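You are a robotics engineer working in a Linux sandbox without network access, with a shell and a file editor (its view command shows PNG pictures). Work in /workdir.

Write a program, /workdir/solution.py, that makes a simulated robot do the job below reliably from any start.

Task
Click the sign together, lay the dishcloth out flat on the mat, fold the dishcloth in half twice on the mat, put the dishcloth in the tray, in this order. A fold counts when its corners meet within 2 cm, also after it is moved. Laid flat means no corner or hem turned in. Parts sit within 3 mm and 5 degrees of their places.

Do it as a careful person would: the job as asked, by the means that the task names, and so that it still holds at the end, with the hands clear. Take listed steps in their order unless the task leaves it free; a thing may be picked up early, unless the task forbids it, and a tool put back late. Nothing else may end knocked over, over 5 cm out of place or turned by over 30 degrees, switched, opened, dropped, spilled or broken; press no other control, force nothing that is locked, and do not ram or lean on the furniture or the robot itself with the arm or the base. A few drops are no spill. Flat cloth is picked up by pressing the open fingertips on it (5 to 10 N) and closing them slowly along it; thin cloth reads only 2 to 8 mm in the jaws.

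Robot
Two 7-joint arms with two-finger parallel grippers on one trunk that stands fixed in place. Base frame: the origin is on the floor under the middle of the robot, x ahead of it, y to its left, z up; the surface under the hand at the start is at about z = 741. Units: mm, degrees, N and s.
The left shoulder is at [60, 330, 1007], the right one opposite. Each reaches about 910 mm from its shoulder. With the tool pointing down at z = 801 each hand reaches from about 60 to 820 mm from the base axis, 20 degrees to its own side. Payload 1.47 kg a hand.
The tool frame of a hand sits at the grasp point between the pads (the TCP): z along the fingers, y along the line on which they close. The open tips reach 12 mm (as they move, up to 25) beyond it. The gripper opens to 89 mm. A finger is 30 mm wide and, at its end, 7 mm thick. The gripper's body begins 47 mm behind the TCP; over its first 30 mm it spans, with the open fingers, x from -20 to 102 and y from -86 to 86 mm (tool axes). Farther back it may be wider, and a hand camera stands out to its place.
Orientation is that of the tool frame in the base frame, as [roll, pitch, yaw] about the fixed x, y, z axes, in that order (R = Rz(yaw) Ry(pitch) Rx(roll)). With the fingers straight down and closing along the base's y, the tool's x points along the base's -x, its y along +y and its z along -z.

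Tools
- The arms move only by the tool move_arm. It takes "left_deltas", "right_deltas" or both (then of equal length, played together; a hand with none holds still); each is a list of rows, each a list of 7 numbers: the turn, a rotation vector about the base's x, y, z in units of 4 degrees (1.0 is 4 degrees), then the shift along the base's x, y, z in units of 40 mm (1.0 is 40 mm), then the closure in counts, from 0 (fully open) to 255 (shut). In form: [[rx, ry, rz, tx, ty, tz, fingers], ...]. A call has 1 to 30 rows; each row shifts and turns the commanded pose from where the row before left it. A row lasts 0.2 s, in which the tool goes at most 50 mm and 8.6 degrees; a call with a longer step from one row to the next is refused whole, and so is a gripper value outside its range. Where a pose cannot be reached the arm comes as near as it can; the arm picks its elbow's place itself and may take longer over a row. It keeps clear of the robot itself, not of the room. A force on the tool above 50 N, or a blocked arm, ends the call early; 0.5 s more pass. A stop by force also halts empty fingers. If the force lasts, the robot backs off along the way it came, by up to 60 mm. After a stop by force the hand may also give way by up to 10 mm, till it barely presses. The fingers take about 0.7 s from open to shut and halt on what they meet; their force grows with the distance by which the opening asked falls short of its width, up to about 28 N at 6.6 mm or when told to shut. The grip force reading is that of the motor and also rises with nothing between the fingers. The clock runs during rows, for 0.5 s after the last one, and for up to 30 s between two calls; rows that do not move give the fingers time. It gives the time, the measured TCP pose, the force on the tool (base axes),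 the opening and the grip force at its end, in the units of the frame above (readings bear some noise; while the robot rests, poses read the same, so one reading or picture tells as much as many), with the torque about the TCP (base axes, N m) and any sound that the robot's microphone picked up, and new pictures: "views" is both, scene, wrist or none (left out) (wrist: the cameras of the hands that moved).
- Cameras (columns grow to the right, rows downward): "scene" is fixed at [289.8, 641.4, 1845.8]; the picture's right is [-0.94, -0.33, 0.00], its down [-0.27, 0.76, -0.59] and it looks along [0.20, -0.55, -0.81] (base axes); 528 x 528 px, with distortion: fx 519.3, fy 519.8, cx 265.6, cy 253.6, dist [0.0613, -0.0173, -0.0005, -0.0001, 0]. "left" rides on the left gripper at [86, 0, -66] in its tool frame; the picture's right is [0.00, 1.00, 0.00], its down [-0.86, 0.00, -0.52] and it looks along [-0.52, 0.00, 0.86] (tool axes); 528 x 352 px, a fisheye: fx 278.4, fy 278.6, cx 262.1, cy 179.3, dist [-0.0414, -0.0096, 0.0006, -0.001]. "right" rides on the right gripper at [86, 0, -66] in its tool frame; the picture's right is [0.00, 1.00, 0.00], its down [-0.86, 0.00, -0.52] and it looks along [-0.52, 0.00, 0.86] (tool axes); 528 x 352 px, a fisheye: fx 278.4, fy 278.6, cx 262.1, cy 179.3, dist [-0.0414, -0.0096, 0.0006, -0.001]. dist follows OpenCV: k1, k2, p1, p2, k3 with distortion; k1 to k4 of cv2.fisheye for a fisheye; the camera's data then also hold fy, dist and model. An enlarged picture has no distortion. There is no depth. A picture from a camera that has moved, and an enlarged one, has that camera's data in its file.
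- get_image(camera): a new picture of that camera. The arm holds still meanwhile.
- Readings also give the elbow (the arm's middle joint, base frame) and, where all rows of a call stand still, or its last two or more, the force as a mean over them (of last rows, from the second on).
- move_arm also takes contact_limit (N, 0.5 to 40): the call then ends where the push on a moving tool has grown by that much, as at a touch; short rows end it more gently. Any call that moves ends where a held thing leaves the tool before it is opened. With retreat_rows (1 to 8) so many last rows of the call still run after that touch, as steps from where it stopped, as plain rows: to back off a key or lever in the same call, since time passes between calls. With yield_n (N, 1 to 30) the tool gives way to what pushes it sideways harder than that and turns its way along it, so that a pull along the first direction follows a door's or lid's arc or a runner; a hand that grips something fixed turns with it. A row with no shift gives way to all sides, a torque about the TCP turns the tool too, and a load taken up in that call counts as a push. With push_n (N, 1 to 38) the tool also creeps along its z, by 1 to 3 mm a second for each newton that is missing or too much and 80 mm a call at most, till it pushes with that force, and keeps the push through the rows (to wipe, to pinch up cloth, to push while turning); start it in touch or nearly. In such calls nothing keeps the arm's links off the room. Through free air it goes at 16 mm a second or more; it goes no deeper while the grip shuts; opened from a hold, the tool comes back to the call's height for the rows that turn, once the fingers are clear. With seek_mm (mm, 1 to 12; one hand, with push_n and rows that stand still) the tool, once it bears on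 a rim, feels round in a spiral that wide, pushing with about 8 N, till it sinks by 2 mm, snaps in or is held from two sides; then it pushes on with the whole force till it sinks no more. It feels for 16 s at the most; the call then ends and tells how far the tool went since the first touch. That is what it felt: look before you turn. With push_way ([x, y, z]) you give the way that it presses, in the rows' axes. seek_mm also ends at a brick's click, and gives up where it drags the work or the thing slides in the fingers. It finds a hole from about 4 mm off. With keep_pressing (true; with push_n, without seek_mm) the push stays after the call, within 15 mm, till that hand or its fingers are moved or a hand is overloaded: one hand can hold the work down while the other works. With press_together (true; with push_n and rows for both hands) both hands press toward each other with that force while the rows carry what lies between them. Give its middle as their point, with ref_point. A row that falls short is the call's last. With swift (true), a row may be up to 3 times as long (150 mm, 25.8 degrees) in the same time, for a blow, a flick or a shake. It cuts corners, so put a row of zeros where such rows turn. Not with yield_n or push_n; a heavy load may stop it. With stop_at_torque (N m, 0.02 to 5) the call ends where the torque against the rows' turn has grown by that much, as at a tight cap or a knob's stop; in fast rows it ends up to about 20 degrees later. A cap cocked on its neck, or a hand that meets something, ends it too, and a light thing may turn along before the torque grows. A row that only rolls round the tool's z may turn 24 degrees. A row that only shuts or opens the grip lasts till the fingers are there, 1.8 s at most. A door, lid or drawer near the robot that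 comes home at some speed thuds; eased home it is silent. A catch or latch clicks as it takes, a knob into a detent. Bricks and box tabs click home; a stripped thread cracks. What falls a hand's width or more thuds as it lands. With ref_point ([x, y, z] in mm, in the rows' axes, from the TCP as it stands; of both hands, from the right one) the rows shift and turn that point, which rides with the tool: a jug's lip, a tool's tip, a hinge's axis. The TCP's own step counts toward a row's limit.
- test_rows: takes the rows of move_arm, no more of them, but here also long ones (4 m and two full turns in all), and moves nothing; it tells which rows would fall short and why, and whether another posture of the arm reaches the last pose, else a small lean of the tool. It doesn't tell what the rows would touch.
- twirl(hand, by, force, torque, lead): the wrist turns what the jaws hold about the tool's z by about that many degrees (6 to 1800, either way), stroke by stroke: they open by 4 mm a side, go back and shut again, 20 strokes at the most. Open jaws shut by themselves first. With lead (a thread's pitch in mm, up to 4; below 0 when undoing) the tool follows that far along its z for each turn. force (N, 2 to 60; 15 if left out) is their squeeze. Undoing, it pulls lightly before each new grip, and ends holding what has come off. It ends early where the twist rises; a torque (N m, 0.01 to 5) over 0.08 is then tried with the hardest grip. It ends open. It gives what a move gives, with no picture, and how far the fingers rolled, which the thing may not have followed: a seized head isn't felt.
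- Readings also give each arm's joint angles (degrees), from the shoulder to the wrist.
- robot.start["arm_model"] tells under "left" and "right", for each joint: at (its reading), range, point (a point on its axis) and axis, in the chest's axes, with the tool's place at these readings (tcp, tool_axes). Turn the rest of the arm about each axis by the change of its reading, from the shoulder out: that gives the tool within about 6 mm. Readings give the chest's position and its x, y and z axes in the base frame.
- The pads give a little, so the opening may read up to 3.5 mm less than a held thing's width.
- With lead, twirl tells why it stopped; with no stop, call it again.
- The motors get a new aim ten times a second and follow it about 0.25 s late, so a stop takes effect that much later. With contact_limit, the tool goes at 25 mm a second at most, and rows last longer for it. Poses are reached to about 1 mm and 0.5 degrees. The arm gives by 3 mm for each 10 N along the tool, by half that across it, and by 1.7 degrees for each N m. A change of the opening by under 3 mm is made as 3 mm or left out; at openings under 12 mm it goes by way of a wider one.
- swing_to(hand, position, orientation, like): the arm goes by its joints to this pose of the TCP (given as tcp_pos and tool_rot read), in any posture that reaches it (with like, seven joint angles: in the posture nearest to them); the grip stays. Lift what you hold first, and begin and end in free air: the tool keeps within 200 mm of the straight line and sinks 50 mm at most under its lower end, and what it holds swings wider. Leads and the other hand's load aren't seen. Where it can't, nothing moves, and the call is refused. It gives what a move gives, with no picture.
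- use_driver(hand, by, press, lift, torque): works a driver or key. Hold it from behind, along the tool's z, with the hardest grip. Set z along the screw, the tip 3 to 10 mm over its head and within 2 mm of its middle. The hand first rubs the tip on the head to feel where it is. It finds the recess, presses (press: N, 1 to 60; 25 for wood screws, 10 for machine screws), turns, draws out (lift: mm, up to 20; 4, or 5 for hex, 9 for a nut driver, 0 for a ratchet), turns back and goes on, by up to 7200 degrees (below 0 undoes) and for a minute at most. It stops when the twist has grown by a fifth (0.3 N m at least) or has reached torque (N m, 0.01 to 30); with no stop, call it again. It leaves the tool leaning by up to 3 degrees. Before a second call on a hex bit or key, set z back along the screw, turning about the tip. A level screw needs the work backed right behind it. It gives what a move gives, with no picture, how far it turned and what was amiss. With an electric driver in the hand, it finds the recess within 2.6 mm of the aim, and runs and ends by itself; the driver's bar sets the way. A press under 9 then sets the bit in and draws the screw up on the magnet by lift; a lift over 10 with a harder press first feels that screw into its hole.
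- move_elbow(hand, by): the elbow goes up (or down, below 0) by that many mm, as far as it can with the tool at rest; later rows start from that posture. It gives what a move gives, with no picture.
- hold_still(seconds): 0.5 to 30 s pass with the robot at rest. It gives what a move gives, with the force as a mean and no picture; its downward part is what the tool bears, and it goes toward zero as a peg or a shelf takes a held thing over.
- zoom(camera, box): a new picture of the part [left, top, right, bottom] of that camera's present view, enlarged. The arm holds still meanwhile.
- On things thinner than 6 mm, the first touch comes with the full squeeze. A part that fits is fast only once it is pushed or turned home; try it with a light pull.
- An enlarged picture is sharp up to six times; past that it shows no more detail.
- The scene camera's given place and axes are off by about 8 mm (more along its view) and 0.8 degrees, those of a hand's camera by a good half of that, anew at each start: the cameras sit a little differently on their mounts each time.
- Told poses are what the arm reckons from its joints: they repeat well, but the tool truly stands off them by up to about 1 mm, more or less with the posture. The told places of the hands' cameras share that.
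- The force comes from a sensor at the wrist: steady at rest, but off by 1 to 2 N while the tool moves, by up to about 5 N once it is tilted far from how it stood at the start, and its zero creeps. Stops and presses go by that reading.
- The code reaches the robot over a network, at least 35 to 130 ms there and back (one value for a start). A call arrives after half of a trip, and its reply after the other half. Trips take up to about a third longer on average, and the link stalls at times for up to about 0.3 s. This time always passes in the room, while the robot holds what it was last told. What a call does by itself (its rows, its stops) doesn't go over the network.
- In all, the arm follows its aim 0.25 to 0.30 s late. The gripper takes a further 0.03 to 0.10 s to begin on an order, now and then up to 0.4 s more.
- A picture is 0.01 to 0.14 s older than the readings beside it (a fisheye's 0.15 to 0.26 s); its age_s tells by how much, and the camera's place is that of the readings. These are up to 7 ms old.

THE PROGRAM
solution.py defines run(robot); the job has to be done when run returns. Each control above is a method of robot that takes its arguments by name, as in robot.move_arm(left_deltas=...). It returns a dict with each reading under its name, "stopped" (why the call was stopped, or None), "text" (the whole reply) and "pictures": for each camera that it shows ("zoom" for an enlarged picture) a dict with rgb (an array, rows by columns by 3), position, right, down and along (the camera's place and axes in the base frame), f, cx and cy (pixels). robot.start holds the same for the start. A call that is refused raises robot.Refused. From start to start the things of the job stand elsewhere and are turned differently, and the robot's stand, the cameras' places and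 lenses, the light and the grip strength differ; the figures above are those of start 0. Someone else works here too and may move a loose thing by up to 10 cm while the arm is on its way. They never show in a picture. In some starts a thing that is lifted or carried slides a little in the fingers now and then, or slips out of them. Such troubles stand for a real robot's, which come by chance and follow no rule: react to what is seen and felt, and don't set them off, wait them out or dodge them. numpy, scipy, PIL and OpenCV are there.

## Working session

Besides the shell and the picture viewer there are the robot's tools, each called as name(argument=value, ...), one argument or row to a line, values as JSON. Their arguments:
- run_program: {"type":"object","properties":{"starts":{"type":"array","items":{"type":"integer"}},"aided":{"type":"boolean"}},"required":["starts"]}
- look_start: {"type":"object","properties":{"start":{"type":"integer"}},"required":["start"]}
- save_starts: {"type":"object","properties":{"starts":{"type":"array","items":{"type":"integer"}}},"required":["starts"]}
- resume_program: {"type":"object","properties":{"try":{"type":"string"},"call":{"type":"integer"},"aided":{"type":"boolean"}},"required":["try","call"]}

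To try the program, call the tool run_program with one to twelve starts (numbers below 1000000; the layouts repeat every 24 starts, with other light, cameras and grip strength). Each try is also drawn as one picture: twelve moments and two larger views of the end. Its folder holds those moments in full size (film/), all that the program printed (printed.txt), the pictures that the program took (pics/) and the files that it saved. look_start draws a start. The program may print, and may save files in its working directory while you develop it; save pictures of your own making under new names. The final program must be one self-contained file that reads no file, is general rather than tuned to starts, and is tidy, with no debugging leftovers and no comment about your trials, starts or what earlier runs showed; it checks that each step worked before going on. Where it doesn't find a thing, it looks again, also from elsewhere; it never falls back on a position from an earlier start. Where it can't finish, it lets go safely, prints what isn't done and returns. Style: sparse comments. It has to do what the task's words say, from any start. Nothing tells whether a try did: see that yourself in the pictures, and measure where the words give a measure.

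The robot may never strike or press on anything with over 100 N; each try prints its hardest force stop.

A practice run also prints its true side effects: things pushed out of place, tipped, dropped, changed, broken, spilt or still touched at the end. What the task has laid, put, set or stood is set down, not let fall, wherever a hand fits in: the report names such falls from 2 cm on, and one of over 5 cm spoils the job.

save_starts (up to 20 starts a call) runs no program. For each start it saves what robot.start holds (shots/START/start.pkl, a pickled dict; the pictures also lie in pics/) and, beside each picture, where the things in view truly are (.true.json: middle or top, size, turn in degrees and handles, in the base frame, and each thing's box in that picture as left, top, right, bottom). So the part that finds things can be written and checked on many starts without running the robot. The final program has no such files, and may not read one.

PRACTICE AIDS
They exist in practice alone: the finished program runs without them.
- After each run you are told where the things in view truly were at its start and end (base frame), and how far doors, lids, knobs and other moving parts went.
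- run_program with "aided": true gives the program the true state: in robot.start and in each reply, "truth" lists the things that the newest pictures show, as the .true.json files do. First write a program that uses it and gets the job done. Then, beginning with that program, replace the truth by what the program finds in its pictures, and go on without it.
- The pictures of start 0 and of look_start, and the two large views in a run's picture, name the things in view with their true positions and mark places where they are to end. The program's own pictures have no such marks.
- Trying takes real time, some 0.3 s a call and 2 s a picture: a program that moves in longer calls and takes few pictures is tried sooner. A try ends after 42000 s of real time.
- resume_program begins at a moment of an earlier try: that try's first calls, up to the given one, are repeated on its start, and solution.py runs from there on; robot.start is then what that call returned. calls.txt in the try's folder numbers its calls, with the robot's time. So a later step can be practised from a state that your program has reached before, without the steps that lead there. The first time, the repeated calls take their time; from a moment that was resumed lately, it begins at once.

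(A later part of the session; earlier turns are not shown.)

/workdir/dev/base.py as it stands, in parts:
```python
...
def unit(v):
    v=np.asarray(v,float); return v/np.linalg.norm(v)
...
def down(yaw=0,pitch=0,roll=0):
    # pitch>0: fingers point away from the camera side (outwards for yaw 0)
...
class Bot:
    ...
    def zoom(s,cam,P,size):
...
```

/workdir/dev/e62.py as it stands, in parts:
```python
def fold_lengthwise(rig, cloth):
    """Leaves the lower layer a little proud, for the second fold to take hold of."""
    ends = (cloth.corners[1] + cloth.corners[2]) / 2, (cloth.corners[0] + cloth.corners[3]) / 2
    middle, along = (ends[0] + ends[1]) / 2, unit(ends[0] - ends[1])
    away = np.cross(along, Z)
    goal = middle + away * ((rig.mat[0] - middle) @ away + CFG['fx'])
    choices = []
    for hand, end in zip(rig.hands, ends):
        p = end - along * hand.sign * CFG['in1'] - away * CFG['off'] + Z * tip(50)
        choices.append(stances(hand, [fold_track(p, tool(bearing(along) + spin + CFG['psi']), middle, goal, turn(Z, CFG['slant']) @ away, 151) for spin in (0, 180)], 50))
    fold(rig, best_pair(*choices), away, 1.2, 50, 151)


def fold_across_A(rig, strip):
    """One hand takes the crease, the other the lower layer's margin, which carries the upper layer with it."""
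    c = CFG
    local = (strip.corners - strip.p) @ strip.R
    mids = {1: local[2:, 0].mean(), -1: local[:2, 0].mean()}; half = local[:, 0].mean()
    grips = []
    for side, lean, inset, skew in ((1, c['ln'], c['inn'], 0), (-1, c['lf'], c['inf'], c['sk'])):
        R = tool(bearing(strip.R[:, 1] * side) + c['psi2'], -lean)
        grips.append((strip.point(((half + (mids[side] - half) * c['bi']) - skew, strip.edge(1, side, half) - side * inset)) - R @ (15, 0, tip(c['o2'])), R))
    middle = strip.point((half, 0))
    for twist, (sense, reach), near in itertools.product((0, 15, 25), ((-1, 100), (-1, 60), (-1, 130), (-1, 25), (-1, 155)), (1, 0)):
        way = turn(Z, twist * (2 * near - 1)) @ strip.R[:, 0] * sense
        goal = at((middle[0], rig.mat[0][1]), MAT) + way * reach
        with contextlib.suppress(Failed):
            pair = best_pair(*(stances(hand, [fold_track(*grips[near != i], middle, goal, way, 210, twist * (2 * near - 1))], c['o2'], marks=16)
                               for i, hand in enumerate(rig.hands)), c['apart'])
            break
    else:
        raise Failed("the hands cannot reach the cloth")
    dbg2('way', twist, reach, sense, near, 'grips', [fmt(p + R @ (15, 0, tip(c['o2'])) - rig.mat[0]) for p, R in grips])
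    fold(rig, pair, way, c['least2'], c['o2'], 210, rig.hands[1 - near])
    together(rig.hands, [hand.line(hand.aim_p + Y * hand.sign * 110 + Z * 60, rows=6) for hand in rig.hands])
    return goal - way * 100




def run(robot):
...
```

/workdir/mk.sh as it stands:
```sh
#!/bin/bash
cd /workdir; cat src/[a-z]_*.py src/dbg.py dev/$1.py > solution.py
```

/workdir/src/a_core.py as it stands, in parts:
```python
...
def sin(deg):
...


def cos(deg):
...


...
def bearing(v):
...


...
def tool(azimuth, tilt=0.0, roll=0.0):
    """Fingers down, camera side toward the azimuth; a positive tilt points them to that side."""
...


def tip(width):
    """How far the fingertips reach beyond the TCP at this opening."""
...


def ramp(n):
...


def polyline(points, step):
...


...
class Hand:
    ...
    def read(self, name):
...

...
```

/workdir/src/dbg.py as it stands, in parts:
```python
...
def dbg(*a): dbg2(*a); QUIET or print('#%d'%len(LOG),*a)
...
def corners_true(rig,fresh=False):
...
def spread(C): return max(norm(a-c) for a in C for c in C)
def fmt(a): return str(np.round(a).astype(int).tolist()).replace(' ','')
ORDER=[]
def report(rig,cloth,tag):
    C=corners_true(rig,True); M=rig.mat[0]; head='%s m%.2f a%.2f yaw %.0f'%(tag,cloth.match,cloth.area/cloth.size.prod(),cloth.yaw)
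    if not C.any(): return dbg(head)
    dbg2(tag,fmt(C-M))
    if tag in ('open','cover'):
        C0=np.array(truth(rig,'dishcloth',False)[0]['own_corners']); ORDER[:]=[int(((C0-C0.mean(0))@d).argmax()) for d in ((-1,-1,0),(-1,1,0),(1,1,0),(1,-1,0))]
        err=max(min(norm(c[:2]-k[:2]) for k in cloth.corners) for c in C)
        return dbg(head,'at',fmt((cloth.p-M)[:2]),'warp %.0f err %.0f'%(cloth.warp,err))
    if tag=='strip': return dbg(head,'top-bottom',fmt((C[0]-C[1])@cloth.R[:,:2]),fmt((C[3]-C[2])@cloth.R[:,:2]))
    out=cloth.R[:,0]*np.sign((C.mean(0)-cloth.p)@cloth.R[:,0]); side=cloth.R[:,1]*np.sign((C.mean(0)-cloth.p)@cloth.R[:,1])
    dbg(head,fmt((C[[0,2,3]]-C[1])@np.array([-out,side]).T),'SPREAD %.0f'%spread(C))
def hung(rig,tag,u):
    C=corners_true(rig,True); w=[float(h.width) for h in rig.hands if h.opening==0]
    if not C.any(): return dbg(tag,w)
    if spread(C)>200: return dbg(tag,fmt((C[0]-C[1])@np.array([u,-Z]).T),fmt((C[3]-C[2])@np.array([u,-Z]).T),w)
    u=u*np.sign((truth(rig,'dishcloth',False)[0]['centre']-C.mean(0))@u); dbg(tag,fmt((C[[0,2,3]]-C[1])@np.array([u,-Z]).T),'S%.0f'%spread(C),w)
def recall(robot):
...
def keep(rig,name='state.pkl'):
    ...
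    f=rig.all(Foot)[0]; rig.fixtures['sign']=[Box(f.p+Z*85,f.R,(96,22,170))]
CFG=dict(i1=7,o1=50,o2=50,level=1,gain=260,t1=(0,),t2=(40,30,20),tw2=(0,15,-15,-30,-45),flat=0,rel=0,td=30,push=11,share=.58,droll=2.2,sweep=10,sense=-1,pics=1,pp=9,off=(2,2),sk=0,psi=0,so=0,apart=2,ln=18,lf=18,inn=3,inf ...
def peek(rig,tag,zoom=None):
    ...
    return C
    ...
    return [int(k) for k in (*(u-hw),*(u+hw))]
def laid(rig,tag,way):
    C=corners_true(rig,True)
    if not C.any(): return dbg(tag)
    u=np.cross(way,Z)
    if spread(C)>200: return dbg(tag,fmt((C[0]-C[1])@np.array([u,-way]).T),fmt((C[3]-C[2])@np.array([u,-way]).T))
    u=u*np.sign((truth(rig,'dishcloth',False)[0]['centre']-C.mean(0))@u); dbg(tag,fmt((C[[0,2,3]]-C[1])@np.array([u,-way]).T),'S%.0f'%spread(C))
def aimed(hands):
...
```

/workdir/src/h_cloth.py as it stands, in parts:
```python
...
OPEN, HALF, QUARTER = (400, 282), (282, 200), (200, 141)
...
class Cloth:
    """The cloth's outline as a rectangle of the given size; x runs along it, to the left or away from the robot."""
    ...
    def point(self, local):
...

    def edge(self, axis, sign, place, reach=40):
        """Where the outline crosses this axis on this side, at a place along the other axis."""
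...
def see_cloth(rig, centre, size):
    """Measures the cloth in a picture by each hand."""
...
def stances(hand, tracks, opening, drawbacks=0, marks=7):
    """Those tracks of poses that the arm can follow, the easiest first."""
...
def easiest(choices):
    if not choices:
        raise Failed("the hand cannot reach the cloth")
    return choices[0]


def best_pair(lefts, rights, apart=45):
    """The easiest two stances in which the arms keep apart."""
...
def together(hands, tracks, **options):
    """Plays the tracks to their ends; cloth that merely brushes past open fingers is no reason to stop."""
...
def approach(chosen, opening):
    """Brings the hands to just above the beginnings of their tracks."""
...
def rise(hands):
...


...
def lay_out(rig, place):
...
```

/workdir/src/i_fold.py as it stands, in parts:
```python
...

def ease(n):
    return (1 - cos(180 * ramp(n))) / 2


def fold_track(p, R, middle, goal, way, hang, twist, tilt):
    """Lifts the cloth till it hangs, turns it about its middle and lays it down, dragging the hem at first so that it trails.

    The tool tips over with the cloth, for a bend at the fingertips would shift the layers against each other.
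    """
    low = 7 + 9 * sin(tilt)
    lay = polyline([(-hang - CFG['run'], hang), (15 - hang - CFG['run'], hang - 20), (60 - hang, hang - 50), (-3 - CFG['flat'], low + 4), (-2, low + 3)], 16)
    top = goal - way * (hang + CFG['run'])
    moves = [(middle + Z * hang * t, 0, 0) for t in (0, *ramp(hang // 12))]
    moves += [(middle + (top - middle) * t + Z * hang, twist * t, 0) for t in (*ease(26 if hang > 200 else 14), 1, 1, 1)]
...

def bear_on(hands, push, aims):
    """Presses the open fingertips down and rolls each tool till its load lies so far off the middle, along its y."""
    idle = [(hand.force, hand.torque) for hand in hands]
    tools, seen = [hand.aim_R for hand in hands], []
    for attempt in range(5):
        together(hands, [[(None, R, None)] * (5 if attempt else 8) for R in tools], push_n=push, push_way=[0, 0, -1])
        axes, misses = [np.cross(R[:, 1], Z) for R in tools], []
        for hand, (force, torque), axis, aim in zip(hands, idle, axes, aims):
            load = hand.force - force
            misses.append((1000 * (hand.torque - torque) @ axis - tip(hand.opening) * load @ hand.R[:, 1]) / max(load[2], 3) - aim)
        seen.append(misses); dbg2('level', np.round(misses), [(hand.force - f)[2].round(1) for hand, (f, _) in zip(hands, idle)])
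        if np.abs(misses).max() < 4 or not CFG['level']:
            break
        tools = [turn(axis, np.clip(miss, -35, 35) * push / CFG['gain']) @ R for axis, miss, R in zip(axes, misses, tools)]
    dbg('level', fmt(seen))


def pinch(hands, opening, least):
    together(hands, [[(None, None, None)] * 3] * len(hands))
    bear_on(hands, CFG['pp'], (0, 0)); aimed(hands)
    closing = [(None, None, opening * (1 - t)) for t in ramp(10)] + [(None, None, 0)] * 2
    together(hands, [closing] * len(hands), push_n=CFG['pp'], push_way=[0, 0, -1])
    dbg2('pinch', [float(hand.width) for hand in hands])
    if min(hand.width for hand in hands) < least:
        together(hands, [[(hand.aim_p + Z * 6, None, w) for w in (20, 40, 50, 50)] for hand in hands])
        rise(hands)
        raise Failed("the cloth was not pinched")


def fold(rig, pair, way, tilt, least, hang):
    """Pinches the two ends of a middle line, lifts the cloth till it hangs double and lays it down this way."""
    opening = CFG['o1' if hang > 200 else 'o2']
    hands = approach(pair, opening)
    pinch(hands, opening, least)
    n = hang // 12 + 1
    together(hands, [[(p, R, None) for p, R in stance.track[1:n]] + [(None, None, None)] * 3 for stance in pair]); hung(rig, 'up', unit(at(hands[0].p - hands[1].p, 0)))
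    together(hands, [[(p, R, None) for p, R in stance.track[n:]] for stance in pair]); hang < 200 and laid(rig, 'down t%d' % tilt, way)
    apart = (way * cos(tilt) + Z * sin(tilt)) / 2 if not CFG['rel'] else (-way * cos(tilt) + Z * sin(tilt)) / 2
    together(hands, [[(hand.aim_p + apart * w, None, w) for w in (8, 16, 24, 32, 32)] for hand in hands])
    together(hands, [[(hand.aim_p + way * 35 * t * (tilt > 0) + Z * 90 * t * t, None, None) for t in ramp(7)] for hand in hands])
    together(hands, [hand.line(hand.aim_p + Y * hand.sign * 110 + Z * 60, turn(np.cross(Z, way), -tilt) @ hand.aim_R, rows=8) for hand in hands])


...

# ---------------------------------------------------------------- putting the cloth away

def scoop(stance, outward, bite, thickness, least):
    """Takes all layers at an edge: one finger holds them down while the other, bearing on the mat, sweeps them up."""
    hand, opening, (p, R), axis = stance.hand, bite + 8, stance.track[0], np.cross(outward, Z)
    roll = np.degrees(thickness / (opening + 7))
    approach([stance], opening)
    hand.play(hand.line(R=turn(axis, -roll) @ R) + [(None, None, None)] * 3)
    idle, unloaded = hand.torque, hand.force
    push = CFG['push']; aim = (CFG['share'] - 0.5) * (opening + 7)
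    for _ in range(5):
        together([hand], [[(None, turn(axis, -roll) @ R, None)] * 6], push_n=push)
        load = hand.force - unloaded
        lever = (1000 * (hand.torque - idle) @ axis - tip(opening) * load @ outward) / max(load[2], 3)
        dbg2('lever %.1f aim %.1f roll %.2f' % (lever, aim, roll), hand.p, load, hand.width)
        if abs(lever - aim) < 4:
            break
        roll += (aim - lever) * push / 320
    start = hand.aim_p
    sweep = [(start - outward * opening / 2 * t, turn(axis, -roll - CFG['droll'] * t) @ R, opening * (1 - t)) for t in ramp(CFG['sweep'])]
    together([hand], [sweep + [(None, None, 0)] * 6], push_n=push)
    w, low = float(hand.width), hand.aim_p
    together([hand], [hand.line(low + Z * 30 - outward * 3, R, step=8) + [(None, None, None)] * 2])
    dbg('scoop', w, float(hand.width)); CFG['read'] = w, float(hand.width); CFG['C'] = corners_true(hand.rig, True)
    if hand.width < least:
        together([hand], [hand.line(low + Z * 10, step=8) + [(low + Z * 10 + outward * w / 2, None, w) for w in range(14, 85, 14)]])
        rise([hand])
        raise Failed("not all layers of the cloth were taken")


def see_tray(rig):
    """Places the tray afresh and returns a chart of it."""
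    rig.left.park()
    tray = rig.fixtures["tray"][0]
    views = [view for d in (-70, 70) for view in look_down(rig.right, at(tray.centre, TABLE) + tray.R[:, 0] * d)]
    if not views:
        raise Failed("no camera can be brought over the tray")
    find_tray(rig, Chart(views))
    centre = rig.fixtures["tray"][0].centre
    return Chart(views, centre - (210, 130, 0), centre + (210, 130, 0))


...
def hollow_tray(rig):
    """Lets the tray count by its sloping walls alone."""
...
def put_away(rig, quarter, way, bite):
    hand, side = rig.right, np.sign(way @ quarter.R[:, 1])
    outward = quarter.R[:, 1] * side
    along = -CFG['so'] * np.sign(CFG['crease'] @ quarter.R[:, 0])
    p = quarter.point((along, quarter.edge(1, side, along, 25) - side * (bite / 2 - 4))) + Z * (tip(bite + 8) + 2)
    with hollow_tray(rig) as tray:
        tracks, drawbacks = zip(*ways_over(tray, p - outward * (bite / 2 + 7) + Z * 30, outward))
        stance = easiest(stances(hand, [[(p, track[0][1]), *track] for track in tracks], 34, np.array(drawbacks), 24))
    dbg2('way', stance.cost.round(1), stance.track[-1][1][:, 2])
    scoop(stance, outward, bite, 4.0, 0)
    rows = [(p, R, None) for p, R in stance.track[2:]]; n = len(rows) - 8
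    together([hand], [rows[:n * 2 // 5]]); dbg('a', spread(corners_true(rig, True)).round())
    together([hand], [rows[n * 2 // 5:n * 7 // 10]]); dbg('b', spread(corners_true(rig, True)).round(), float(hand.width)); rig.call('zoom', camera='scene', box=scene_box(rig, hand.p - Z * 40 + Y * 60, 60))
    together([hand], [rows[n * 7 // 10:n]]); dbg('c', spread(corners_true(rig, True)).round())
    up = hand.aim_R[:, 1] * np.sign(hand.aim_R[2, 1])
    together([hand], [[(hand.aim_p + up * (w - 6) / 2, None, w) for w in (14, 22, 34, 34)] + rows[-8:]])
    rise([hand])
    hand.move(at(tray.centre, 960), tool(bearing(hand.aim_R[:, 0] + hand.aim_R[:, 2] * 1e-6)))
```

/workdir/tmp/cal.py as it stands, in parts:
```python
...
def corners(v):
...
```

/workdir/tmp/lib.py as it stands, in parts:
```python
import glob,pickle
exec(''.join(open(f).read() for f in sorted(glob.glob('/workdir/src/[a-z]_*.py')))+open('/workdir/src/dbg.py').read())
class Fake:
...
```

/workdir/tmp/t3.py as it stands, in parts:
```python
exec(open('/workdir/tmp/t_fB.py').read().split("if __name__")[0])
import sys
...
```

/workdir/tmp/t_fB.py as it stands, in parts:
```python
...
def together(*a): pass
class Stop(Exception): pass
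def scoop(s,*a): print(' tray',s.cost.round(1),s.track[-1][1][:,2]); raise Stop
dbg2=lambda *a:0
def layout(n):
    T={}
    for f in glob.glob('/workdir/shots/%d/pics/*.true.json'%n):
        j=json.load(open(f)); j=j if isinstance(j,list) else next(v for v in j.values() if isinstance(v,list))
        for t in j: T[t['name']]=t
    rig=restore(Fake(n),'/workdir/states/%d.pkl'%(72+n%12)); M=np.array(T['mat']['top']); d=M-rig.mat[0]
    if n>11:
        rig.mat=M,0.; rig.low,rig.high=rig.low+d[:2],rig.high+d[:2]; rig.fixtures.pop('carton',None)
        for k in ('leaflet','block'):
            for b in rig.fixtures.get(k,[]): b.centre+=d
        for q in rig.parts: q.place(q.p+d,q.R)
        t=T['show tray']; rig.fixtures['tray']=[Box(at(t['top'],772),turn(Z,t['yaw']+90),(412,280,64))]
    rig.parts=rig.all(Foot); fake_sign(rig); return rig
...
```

```bash
cd /workdir; python - <<'E'
s=open('src/i_fold.py').read()
a=s.index('def ease(n)'); b=s.index('def bear_on('); c=s.index('def fold(rig'); d=s.index('# ---------------------------------------------------------------- putting'); e=s.index('def see_tray')
head='''def ease(n):
    return (1 - cos(180 * ramp(n))) / 2


def fold_track(p, R, middle, goal, way, hang=151):
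    """Lifts the cloth till it hangs and lays it down, dragging the hem at first so that it trails."""
    lay = polyline([(-hang - CFG['run'], hang), (15 - hang - CFG['run'], hang - 20), (60 - hang, hang - 50), (-3, 11), (-2, 10)], 16)
    top = goal - way * (hang + CFG['run'])
    centres = [middle + Z * hang * t for t in (0, *ramp(12))] + [middle + (top - middle) * t + Z * hang for t in (*ease(14), 1, 1, 1)]
    return [(centre + p - middle, R) for centre in centres + [goal + way * d + Z * z for d, z in (*lay, (0, 7))]]


'''
mid='''def fold_lengthwise(rig, cloth):
    """Pinches both ends of the middle line, lifts the cloth till it hangs double and lays it down."""
    c = CFG
    ends = (cloth.corners[1] + cloth.corners[2]) / 2, (cloth.corners[0] + cloth.corners[3]) / 2
    middle, along = (ends[0] + ends[1]) / 2, unit(ends[0] - ends[1])
    way = np.cross(along, Z) * c['way']
    place = rig.mat[0] + (c['fx'], c['fy'], 0)
    choices = []
    for hand, end in zip(rig.hands, ends):
        p = end - along * hand.sign * c['i1'] + X * c['off'] + Z * tip(50)
        choices.append(stances(hand, [fold_track(p, tool(bearing(along) + spin + c['psi']), middle, place + way * 70, way) for spin in (0, 180)], 50, marks=12))
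    pair = best_pair(*choices)
    hands = approach(pair, c['o1'])
    pinch(hands, c['o1'], 1.2)
    together(hands, [[(p, R, None) for p, R in stance.track[1:]] for stance in pair]); dbg('held', [float(h.width) for h in hands])
    together(hands, [[(hand.aim_p + way * w / 2, None, w) for w in (10, 20, 30, 40, 50, 50)] for hand in hands])
    rise(hands)
    return place


def scoop(stance, outward, bite, thickness, least):
SCOOP

def flip_track(p, R, along, goal):
    """From the scooped end over to the other; there one finger stays put while the end unrolls, then brushes over it."""
    begin = p + along * (CFG['d'] / 2 + 7) + Z * 30
    end = goal - along * (CFG['d'] + CFG['d1']) + Z * (CFG['z1'] + tip(0))
    arc = [begin + (end - begin) * s + Z * CFG['arc'] * sin(180 * t) for s, t in zip(ease(28), ramp(28))]
    release = [end + along * w / 2 for w in (12, 20, 30, 40, 50, 60, 70, 70)]
    brush = [end + along * (35 + d) - Z * z for d, z in polyline([(0, 0), (10, 8), (42, 8), (54, 0)], 9)]
    return [(q, R) for q in (p, *arc, *release, *brush)]


def fold_across(rig, strip, crease):
    """Scoops up the right end and turns it over onto the other."""
    c = CFG
    along, bite = strip.R[:, 0], c['d']
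    side = np.sign(crease @ strip.R[:, 1])
    ends = []
    for end in (-1, 1):
        across = strip.edge(1, side, end * 165) - side * c['a']
        ends.append(strip.point((strip.edge(0, end, across, 25), across)))
    p = ends[0] + along * (bite / 2 - 4) + Z * (tip(bite + 8) + 2)
    with hollow_tray(rig):
        stance = easiest(stances(rig.right, [flip_track(p, tool(bearing(along) + spin), along, ends[1]) for spin in (90, -90)], bite + 8, marks=16))
    scoop(stance, -along, bite, 1.6, c['least2'])
    openings = [None] * 28 + [12, 20, 30, 40, 50, 60] + [70] * 20
    rows = [(p, R, w) for (p, R), w in zip(stance.track[1:], openings)]
    together([stance.hand], [rows[:14]]); laid(rig, 'top', crease, along); dbg('w', float(stance.hand.width))
    together([stance.hand], [rows[14:28]]); laid(rig, 'down', crease, along)
    together([stance.hand], [rows[28:]])
    rise([stance.hand])
    return ends[1] - along * 100, -along


'''
sc=s[s.index('def scoop('):e]; sc=sc[sc.index('\n')+1:].rstrip('\n')
open('src/i_fold.py','w').write(s[:a]+head+s[b:c]+mid.replace('SCOOP',sc+'\n')+'# ---------------------------------------------------------------- putting the cloth away\n\n'+s[e:])
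s=open('src/i_fold.py').read().replace("; aimed(hands)","").replace("    along = -CFG['so'] * np.sign(CFG['crease'] @ quarter.R[:, 0])\n    p = quarter.point((along, quarter.edge(1, side, along, 25) - side * (bite / 2 - 4))) + Z * (tip(bite + 8) + 2)\n","    p = quarter.point((side * (side * quarter.edge(0, side, 0, 25) - bite / 2 + 4), 0)) + Z * (tip(bite + 8) + 2)\n").replace("hand, side = rig.right, np.sign(way @ quarter.R[:, 1])\n    outward = quarter.R[:, 1] * side","hand, side = rig.right, np.sign(way @ quarter.R[:, 0])\n    outward = quarter.R[:, 0] * side")
open('src/i_fold.py','w').write(s)
s=open('src/dbg.py').read()
a=s.index('def laid('); s=s[:a]+'''def laid(rig,tag,u,v):
    C=corners_true(rig,True)
    if not C.any(): return dbg(tag)
    dbg(tag,fmt((C[[0,2,3]]-C[1])@np.array([u,v,Z]).T))
'''
a=s.index("    if tag=='strip'"); b=s.index('def hung(')
s=s[:a]+'''    v=cloth.R[:,0]*np.sign(cloth.R[1,0]); u=np.cross(v,Z)*CFG['way']
    if tag=='strip': return dbg(head,'B-T left,right',fmt((C[0]-C[1])@np.array([u,v]).T),fmt((C[3]-C[2])@np.array([u,v]).T))
    dbg(head,fmt((C[[0,2,3]]-C[1])@np.array([u,v,Z]).T),'SPREAD %.0f'%spread(C))
'''+s[b:]
a=s.index('CFG=dict('); b=s.index('\n',a)
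s=s[:a]+"CFG=dict(i1=22,o1=50,level=1,gain=260,way=-1,fx=30,fy=20,off=0,psi=0,pp=8,run=30,d=44,d1=18,z1=16,arc=120,a=70,least2=0,td=30,push=11,share=.58,droll=2.2,sweep=10,pics=1,H=100,Hs=110,dx=55,ds=10,tray=1)"+s[b:]
open('src/dbg.py','w').write(s)
E
grep -n "side" src/i_fold.py | tail -5; sed -n '/def ways_over/,$p' src/i_fold.py | head -40
cat > dev/e68.py <<'E'
def run(robot):
    global QUIET,CAP; QUIET=True; c=CFG
    rig=recall(robot); keep(rig); line=[l for l in open('/workdir/dev/cfgs.txt') if l.startswith('%d '%rig.layout)][0][3:].strip(); print('CFG',line)
    c.update(eval('dict(%s)'%line))
    try:
        cloth=lay_out(rig,rig.mat[0]+Y*350); dbg('flat'); ORDER[:]=[ORDER[i] for i in ((2,1,0,3) if c['way']>0 else (1,2,3,0))]
        place=fold_lengthwise(rig,cloth); QUIET=False
        strip=see_cloth(rig,place,HALF); report(rig,strip,'strip')
        place,way=fold_across(rig,strip,X*c['way'])
        q=see_cloth(rig,place,QUARTER); report(rig,q,'quarter'); rig.right.eye.zoom(q.p,300)
        if spread(corners_true(rig))>40 or not c.get('tray'): return
        QUIET=True; put_away(rig,q,way,c['td']); QUIET=False
        laid=Cloth(see_tray(rig),QUARTER); report(rig,laid,'tray'); rig.right.eye.zoom(laid.p,300)
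    except (Failed,Hopeless) as why: print('FAILED',why); peek(rig,'end')
E
sed -i 's/^OPEN, HALF, QUARTER = .*/OPEN, HALF, QUARTER = (400, 282), (400, 141), (200, 141)/' src/h_cloth.py; cat tmp/lib.py
```

```text
108:    side = np.sign(crease @ strip.R[:, 1])
111:        across = strip.edge(1, side, end * 165) - side * c['a']
173:    hand, side = rig.right, np.sign(way @ quarter.R[:, 0])
174:    outward = quarter.R[:, 0] * side
175:    p = quarter.point((side * (side * quarter.edge(0, side, 0, 25) - bite / 2 + 4), 0)) + Z * (tip(bite + 8) + 2)
def ways_over(tray, p, outward):
    """Tracks that draw the cloth by its spine over the tray's rim and lay it on the floor behind."""
    across = tray.R[:, 1]
    goal = tray.centre + np.cross(across, Z) * np.clip((p - tray.centre) @ np.cross(across, Z), -25, 25)
    ahead, length = unit(at(goal - p, 0)), norm(at(goal - p, 0))
    rim = length - 137 / abs(ahead @ across)
    way = polyline([(0, 30), (max(5, rim - 130), 35), (max(10, rim - 50), min(100, CFG['H'])), (rim + 20, CFG['H']), (rim + CFG['Hs'], CFG['H']), (length + CFG['dx'], 24)], CFG['ds'])
    for spin, lean in itertools.product((90, -90), (36, 28, 20, 12)):
        R, axis, twist = tool(bearing(outward) + spin), np.cross(Z, ahead), wrap(bearing(ahead) - bearing(outward))
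        track = []
        for i, (s, z) in enumerate(way):
            t = min(1, (i + 1) / 12)
            now = turn(axis, lean * t) @ turn(Z, twist * t) @ R
            track.append((at(p, MAT) + ahead * s + Z * z - now[:, 2] * tip(0), now))
        parted = track[-1][0] + turn(axis, lean) @ -ahead * 14
        leaving = [(parted + ahead * 35 * t + Z * 60 * t * t, now) for t in ramp(8)]
        yield [(p, R), *track, *leaving], (45 - lean) / 3


def put_away(rig, quarter, way, bite):
    hand, side = rig.right, np.sign(way @ quarter.R[:, 0])
    outward = quarter.R[:, 0] * side
    p = quarter.point((side * (side * quarter.edge(0, side, 0, 25) - bite / 2 + 4), 0)) + Z * (tip(bite + 8) + 2)
    with hollow_tray(rig) as tray:
        tracks, drawbacks = zip(*ways_over(tray, p - outward * (bite / 2 + 7) + Z * 30, outward))
        stance = easiest(stances(hand, [[(p, track[0][1]), *track] for track in tracks], 34, np.array(drawbacks), 24))
    dbg2('way', stance.cost.round(1), stance.track[-1][1][:, 2])
    scoop(stance, outward, bite, 4.0, 0)
    rows = [(p, R, None) for p, R in stance.track[2:]]; n = len(rows) - 8
    together([hand], [rows[:n * 2 // 5]]); dbg('a', spread(corners_true(rig, True)).round())
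    together([hand], [rows[n * 2 // 5:n * 7 // 10]]); dbg('b', spread(corners_true(rig, True)).round(), float(hand.width)); rig.call('zoom', camera='scene', box=scene_box(rig, hand.p - Z * 40 + Y * 60, 60))
    together([hand], [rows[n * 7 // 10:n]]); dbg('c', spread(corners_true(rig, True)).round())
    up = hand.aim_R[:, 1] * np.sign(hand.aim_R[2, 1])
    together([hand], [[(hand.aim_p + up * (w - 6) / 2, None, w) for w in (14, 22, 34, 34)] + rows[-8:]])
    rise([hand])
    hand.move(at(tray.centre, 960), tool(bearing(hand.aim_R[:, 0] + hand.aim_R[:, 2] * 1e-6)))
import glob,pickle
exec(''.join(open(f).read() for f in sorted(glob.glob('/workdir/src/[a-z]_*.py')))+open('/workdir/src/dbg.py').read())
class Fake:
    def __init__(s,n): s.start=pickle.load(open(f'/workdir/shots/{n}/start.pkl','rb'))
def survey(n):
    d=glob.glob(f'/workdir/runs/04[45]_start{n+24}/out.pkl')[0]; o=pickle.load(open(d,'rb'))
    T={}
    for t in o.pop('truth'): T.setdefault(t['name'],[]).append(t)
    return {k:View(*v) for k,v in o.items()},T
def save(name,ims,cols,W=1600):
    ims=[np.clip(i,0,255).astype(np.uint8) for i in ims]; ims=[cv2.cvtColor(i,cv2.COLOR_GRAY2RGB) if i.ndim==2 else i for i in ims]
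    h=max(i.shape[0] for i in ims); w=max(i.shape[1] for i in ims); out=np.zeros((h*((len(ims)+cols-1)//cols),w*cols,3),np.uint8)
    for k,i in enumerate(ims): out[h*(k//cols):,w*(k%cols):][:i.shape[0],:i.shape[1]]=i
    if out.shape[1]>W: out=cv2.resize(out,(W,out.shape[0]*W//out.shape[1]),interpolation=cv2.INTER_AREA)
    cv2.imwrite('/workdir/tmp/'+name,out[...,::-1])
def closeups(n):
    o=pickle.load(open(f'/workdir/runs/046_start{n}/out.pkl','rb')); return {k:View(*v) for k,v in o.items()}
def overlay(v,pieces,hidden=None,g=.6,sp=1.5):
    im=(255*(v.rgb/255)**g).astype(np.uint8).copy()
    pts,nr=outline(v,pieces,hidden or [],sp)
    for u in v.project(pts): cv2.circle(im,tuple((u*8).round().astype(int).tolist()),9,(255,255,0),-1,shift=3)
    return im
def dark(v): return -np.log(cv2.GaussianBlur(v.rgb[...,2],(0,0),.8)+12)
import json
def picview(f,mount,width=89):
    j=json.load(open(f[:-3]+'json')); pic={k:(np.array(v) if not isinstance(v,str) else v) for k,v in j.items()}; pic['rgb']=cv2.imread(f)[...,::-1]
    A=np.array([j[k] for k in ('right','down','along')]); R=A.T@np.array([[0,1,0],[-cos(31.1),0,-sin(31.1)],[-sin(31.1),0,cos(31.1)]])
    return View(pic,pic['position']-R@[86,0,-66],R,width,np.array(mount))
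def unpack(t):
    pic=dict(t[0]); pic['rgb']=cv2.imdecode(pic['rgb'],1); return View(pic,*t[1:])
KINDS={'foot':Foot,'post':Post,'frame':Frame,'card':Card,'clip':Clip}
def dataset(pat='runs/06[01]_start*/data.pkl'):
    for f in sorted(glob.glob(pat)):
        o=pickle.load(open(f,'rb')); rig=Rig(Fake(0)); st=o['state']; rig.mat,rig.low,rig.high=st['mat'],st['low'],st['high']
        rig.fixtures={k:[Box(*b) for b in v] for k,v in st['fixtures'].items()}
        rig.parts=[KINDS[n](*pose) for n,pose in st['parts'] if n!='post']+[true_part(t) for t in o['truth'].get('sign post',[])]
        yield int(f.split('start')[1].split('/')[0]),rig,o
```

```bash
cd /workdir; sed -i 's/    p = quarter.point((side \* (side \* quarter.edge(0, side, 0, 25) - bite \/ 2 + 4), 0)) + Z/    p = quarter.point((quarter.edge(0, side, 0, 25), 0)) - outward * (bite \/ 2 - 4) + Z/' src/i_fold.py
python - <<'E'
s=open('/workdir/tmp/t_fB.py').read()
a=s.index('def fold('); b=s.index('def layout'); c=s.index("    try:\n        p,way")
s=s[:a]+'''class Stop(Exception): pass
def approach(pair,*a): print('|',[(float(s.cost.round(1)),int(bearing(s.track[0][1][:,0]))) for s in pair],end=''); raise Stop
def scoop(s,*a): print(' |',s.cost.round(1),int(bearing(s.track[0][1][:,0])),end=''); raise Stop
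dbg2=lambda *a:0
'''+s[b:c]+'''    P=M+(CFG['fx'],CFG['fy'],0); print('tray',fmt((rig.fixtures['tray'][0].centre-M)[:2]),end='')
    for f in (lambda:fold_lengthwise(rig,C(M,OPEN,90)),lambda:fold_across(rig,C(P,HALF,90),X*CFG['way']),lambda:put_away(rig,C(P+Y*100,QUARTER,90),-Y,30)):
        try: f()
        except Failed as e: print(' | FAIL',end='')
        except Stop: pass
    print()
'''
open('/workdir/tmp/t_fA.py','w').write(s)
E
python tmp/t_fA.py
```

```text
0 [490,-98] tray [56,-444]| [(0.2, -90), (0.2, 89)] | 0.1 0 | 12.5 0
1 [490,2] tray [44,-392]| [(0.2, -90), (0.2, 89)] | FAIL | 13.1 0
2 [492,-100] tray [122,-348]| [(0.2, -90), (5.9, 89)] | FAIL | 15.2 0
3 [440,-146] tray [104,-394]| [(0.1, -90), (0.6, 89)] | FAIL | 12.0 0
4 [438,-148] tray [44,-432]| [(0.1, -90), (0.3, 89)] | 0.1 0 | 13.1 0
5 [440,-48] tray [84,-438]| [(0.2, -90), (0.2, 89)] | 0.1 0 | 12.5 0
6 [440,54] tray [36,-446]| [(0.2, -90), (0.2, 89)] | FAIL | 12.5 0
7 [390,-48] tray [108,-384]| [(0.2, -90), (0.4, 89)] | 7.0 0 | 12.7 0
8 [440,2] tray [82,-420]| [(0.2, -90), (0.2, 89)] | 1.0 0 | 13.1 0
9 [440,-148] tray [120,-412]| [(0.1, -90), (0.3, 89)] | 0.1 0 | 12.9 0
10 [490,-48] tray [100,-422]| [(0.2, -90), (0.2, 89)] | 0.3 0 | 13.0 0
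11 [440,52] tray [124,-416]| [(0.2, -90), (0.2, 89)] | FAIL | 12.6 0
12 [440,-50] tray [69,-405]| [(0.2, -90), (0.2, 89)] | 0.1 0 | 13.0 0
13 [390,-50] tray [111,-387]| [(0.2, -90), (0.4, 89)] | 1.1 0 | 13.1 0
14 [540,-50] tray [89,-443]| [(0.2, -90), (0.2, 89)] | FAIL | 12.5 0
15 [440,0] tray [56,-449]| [(0.2, -90), (0.2, 89)] | 0.8 0 | 12.0 0
16 [490,-100] tray [119,-424]| [(0.2, -90), (0.2, 89)] | 0.1 0 | 12.1 0
17 [440,0] tray [55,-425]| [(0.2, -90), (0.2, 89)] | 0.8 0 | 12.9 0
18 [490,50] tray [71,-436]| [(0.2, -90), (0.2, 89)] | FAIL | 13.0 0
19 [490,50] tray [61,-371]| [(0.2, -90), (2.8, 89)] | FAIL | 12.8 0
20 [440,-50] tray [82,-432]| [(0.2, -90), (0.2, 89)] | 0.1 0 | 13.0 0
21 [440,-50] tray [114,-439]| [(0.2, -90), (0.2, 89)] | 0.1 0 | 12.4 0
22 [440,0] tray [100,-423]| [(0.2, -90), (0.2, 89)] | 0.8 0 | 12.5 0
23 [490,-50] tray [47,-436]| [(0.2, -90), (0.2, 89)] | 0.3 0 | 12.6 0
```

```bash
cd /workdir; python - <<'E'
s=open('src/i_fold.py').read()
s=s.replace("""        stance = easiest(stances(rig.right, [flip_track(p, tool(bearing(along) + spin), along, ends[1]) for spin in (90, -90)], bite + 8, marks=16))
""","""        tracks = [flip_track(p, tool(bearing(along) + spin), along, ends[1]) for spin in (90, -90)]
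        stance = easiest([stance for hand in rig.hands for stance in stances(hand, tracks, bite + 8, marks=16)])
""")
open('src/i_fold.py','w').write(s)
s=open('src/h_cloth.py').read()
s=s.replace("    return choices[0]\n","    return min(choices, key=lambda stance: stance.cost)\n")
open('src/h_cloth.py','w').write(s)
E
sed -i "s/print(' |',s.cost.round(1),int/print(' |',s.hand.side[0],s.cost.round(1),int/" tmp/t_fA.py; python tmp/t_fA.py | cut -c1-110;  python tmp/t_fA.py fy=45 "(1,2,3,7,19)"| cut -c1-110
```

```text
0 [490,-98] tray [56,-444]| [(0.2, -90), (0.2, 89)] | r 0.1 0 | r 12.5 0
1 [490,2] tray [44,-392]| [(0.2, -90), (0.2, 89)] | l 2.0 0 | r 13.1 0
2 [492,-100] tray [122,-348]| [(0.2, -90), (5.9, 89)] | FAIL | r 15.2 0
3 [440,-146] tray [104,-394]| [(0.1, -90), (0.6, 89)] | FAIL | r 12.0 0
4 [438,-148] tray [44,-432]| [(0.1, -90), (0.3, 89)] | r 0.1 0 | r 13.1 0
5 [440,-48] tray [84,-438]| [(0.2, -90), (0.2, 89)] | r 0.1 0 | r 12.5 0
6 [440,54] tray [36,-446]| [(0.2, -90), (0.2, 89)] | l 0.1 0 | r 12.5 0
7 [390,-48] tray [108,-384]| [(0.2, -90), (0.4, 89)] | r 7.0 0 | r 12.7 0
8 [440,2] tray [82,-420]| [(0.2, -90), (0.2, 89)] | l 0.1 0 | r 13.1 0
9 [440,-148] tray [120,-412]| [(0.1, -90), (0.3, 89)] | r 0.1 0 | r 12.9 0
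10 [490,-48] tray [100,-422]| [(0.2, -90), (0.2, 89)] | r 0.3 0 | r 13.0 0
11 [440,52] tray [124,-416]| [(0.2, -90), (0.2, 89)] | l 0.1 0 | r 12.6 0
12 [440,-50] tray [69,-405]| [(0.2, -90), (0.2, 89)] | r 0.1 0 | r 13.0 0
13 [390,-50] tray [111,-387]| [(0.2, -90), (0.4, 89)] | r 1.1 0 | r 13.1 0
14 [540,-50] tray [89,-443]| [(0.2, -90), (0.2, 89)] | FAIL | r 12.5 0
15 [440,0] tray [56,-449]| [(0.2, -90), (0.2, 89)] | l 0.1 0 | r 12.0 0
16 [490,-100] tray [119,-424]| [(0.2, -90), (0.2, 89)] | r 0.1 0 | r 12.1 0
17 [440,0] tray [55,-425]| [(0.2, -90), (0.2, 89)] | l 0.1 0 | r 12.9 0
18 [490,50] tray [71,-436]| [(0.2, -90), (0.2, 89)] | l 0.1 0 | r 13.0 0
19 [490,50] tray [61,-371]| [(0.2, -90), (2.8, 89)] | FAIL | r 12.8 0
20 [440,-50] tray [82,-432]| [(0.2, -90), (0.2, 89)] | r 0.1 0 | r 13.0 0
21 [440,-50] tray [114,-439]| [(0.2, -90), (0.2, 89)] | r 0.1 0 | r 12.4 0
22 [440,0] tray [100,-423]| [(0.2, -90), (0.2, 89)] | l 0.1 0 | r 12.5 0
23 [490,-50] tray [47,-436]| [(0.2, -90), (0.2, 89)] | r 0.3 0 | r 12.6 0
1 [490,2] tray [44,-392]| [(0.2, -90), (0.2, 89)] | l 0.1 0 | r 13.1 0
2 [492,-100] tray [122,-348]| [(0.2, -90), (5.9, 89)] | FAIL | r 12.7 0
3 [440,-146] tray [104,-394]| [(0.1, -90), (0.6, 89)] | r 0.1 0 | r 12.0 0
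7 [390,-48] tray [108,-384]| [(0.2, -90), (0.2, 89)] | l 0.1 0 | r 12.7 0
19 [490,50] tray [61,-371]| [(0.2, -90), (2.8, 89)] | l 3.0 0 | r 12.8 0
```

```bash
cd /workdir; cat > dev/cfgs.txt <<'E'
72 fx=0
73 fx=0,fy=30
74 fx=0,fy=75
75 fy=45
76 fx=30
77 fx=30
78 fx=30
79 fy=45
80 fx=30
81 fx=30
82 fx=0
83 fx=30
E
./mk.sh e68; rm -rf runs/12[0-4]_*/pics; df -h /workdir | tail -1
```

```text
/dev/vda        252G  3.3G   78G   4% /
```

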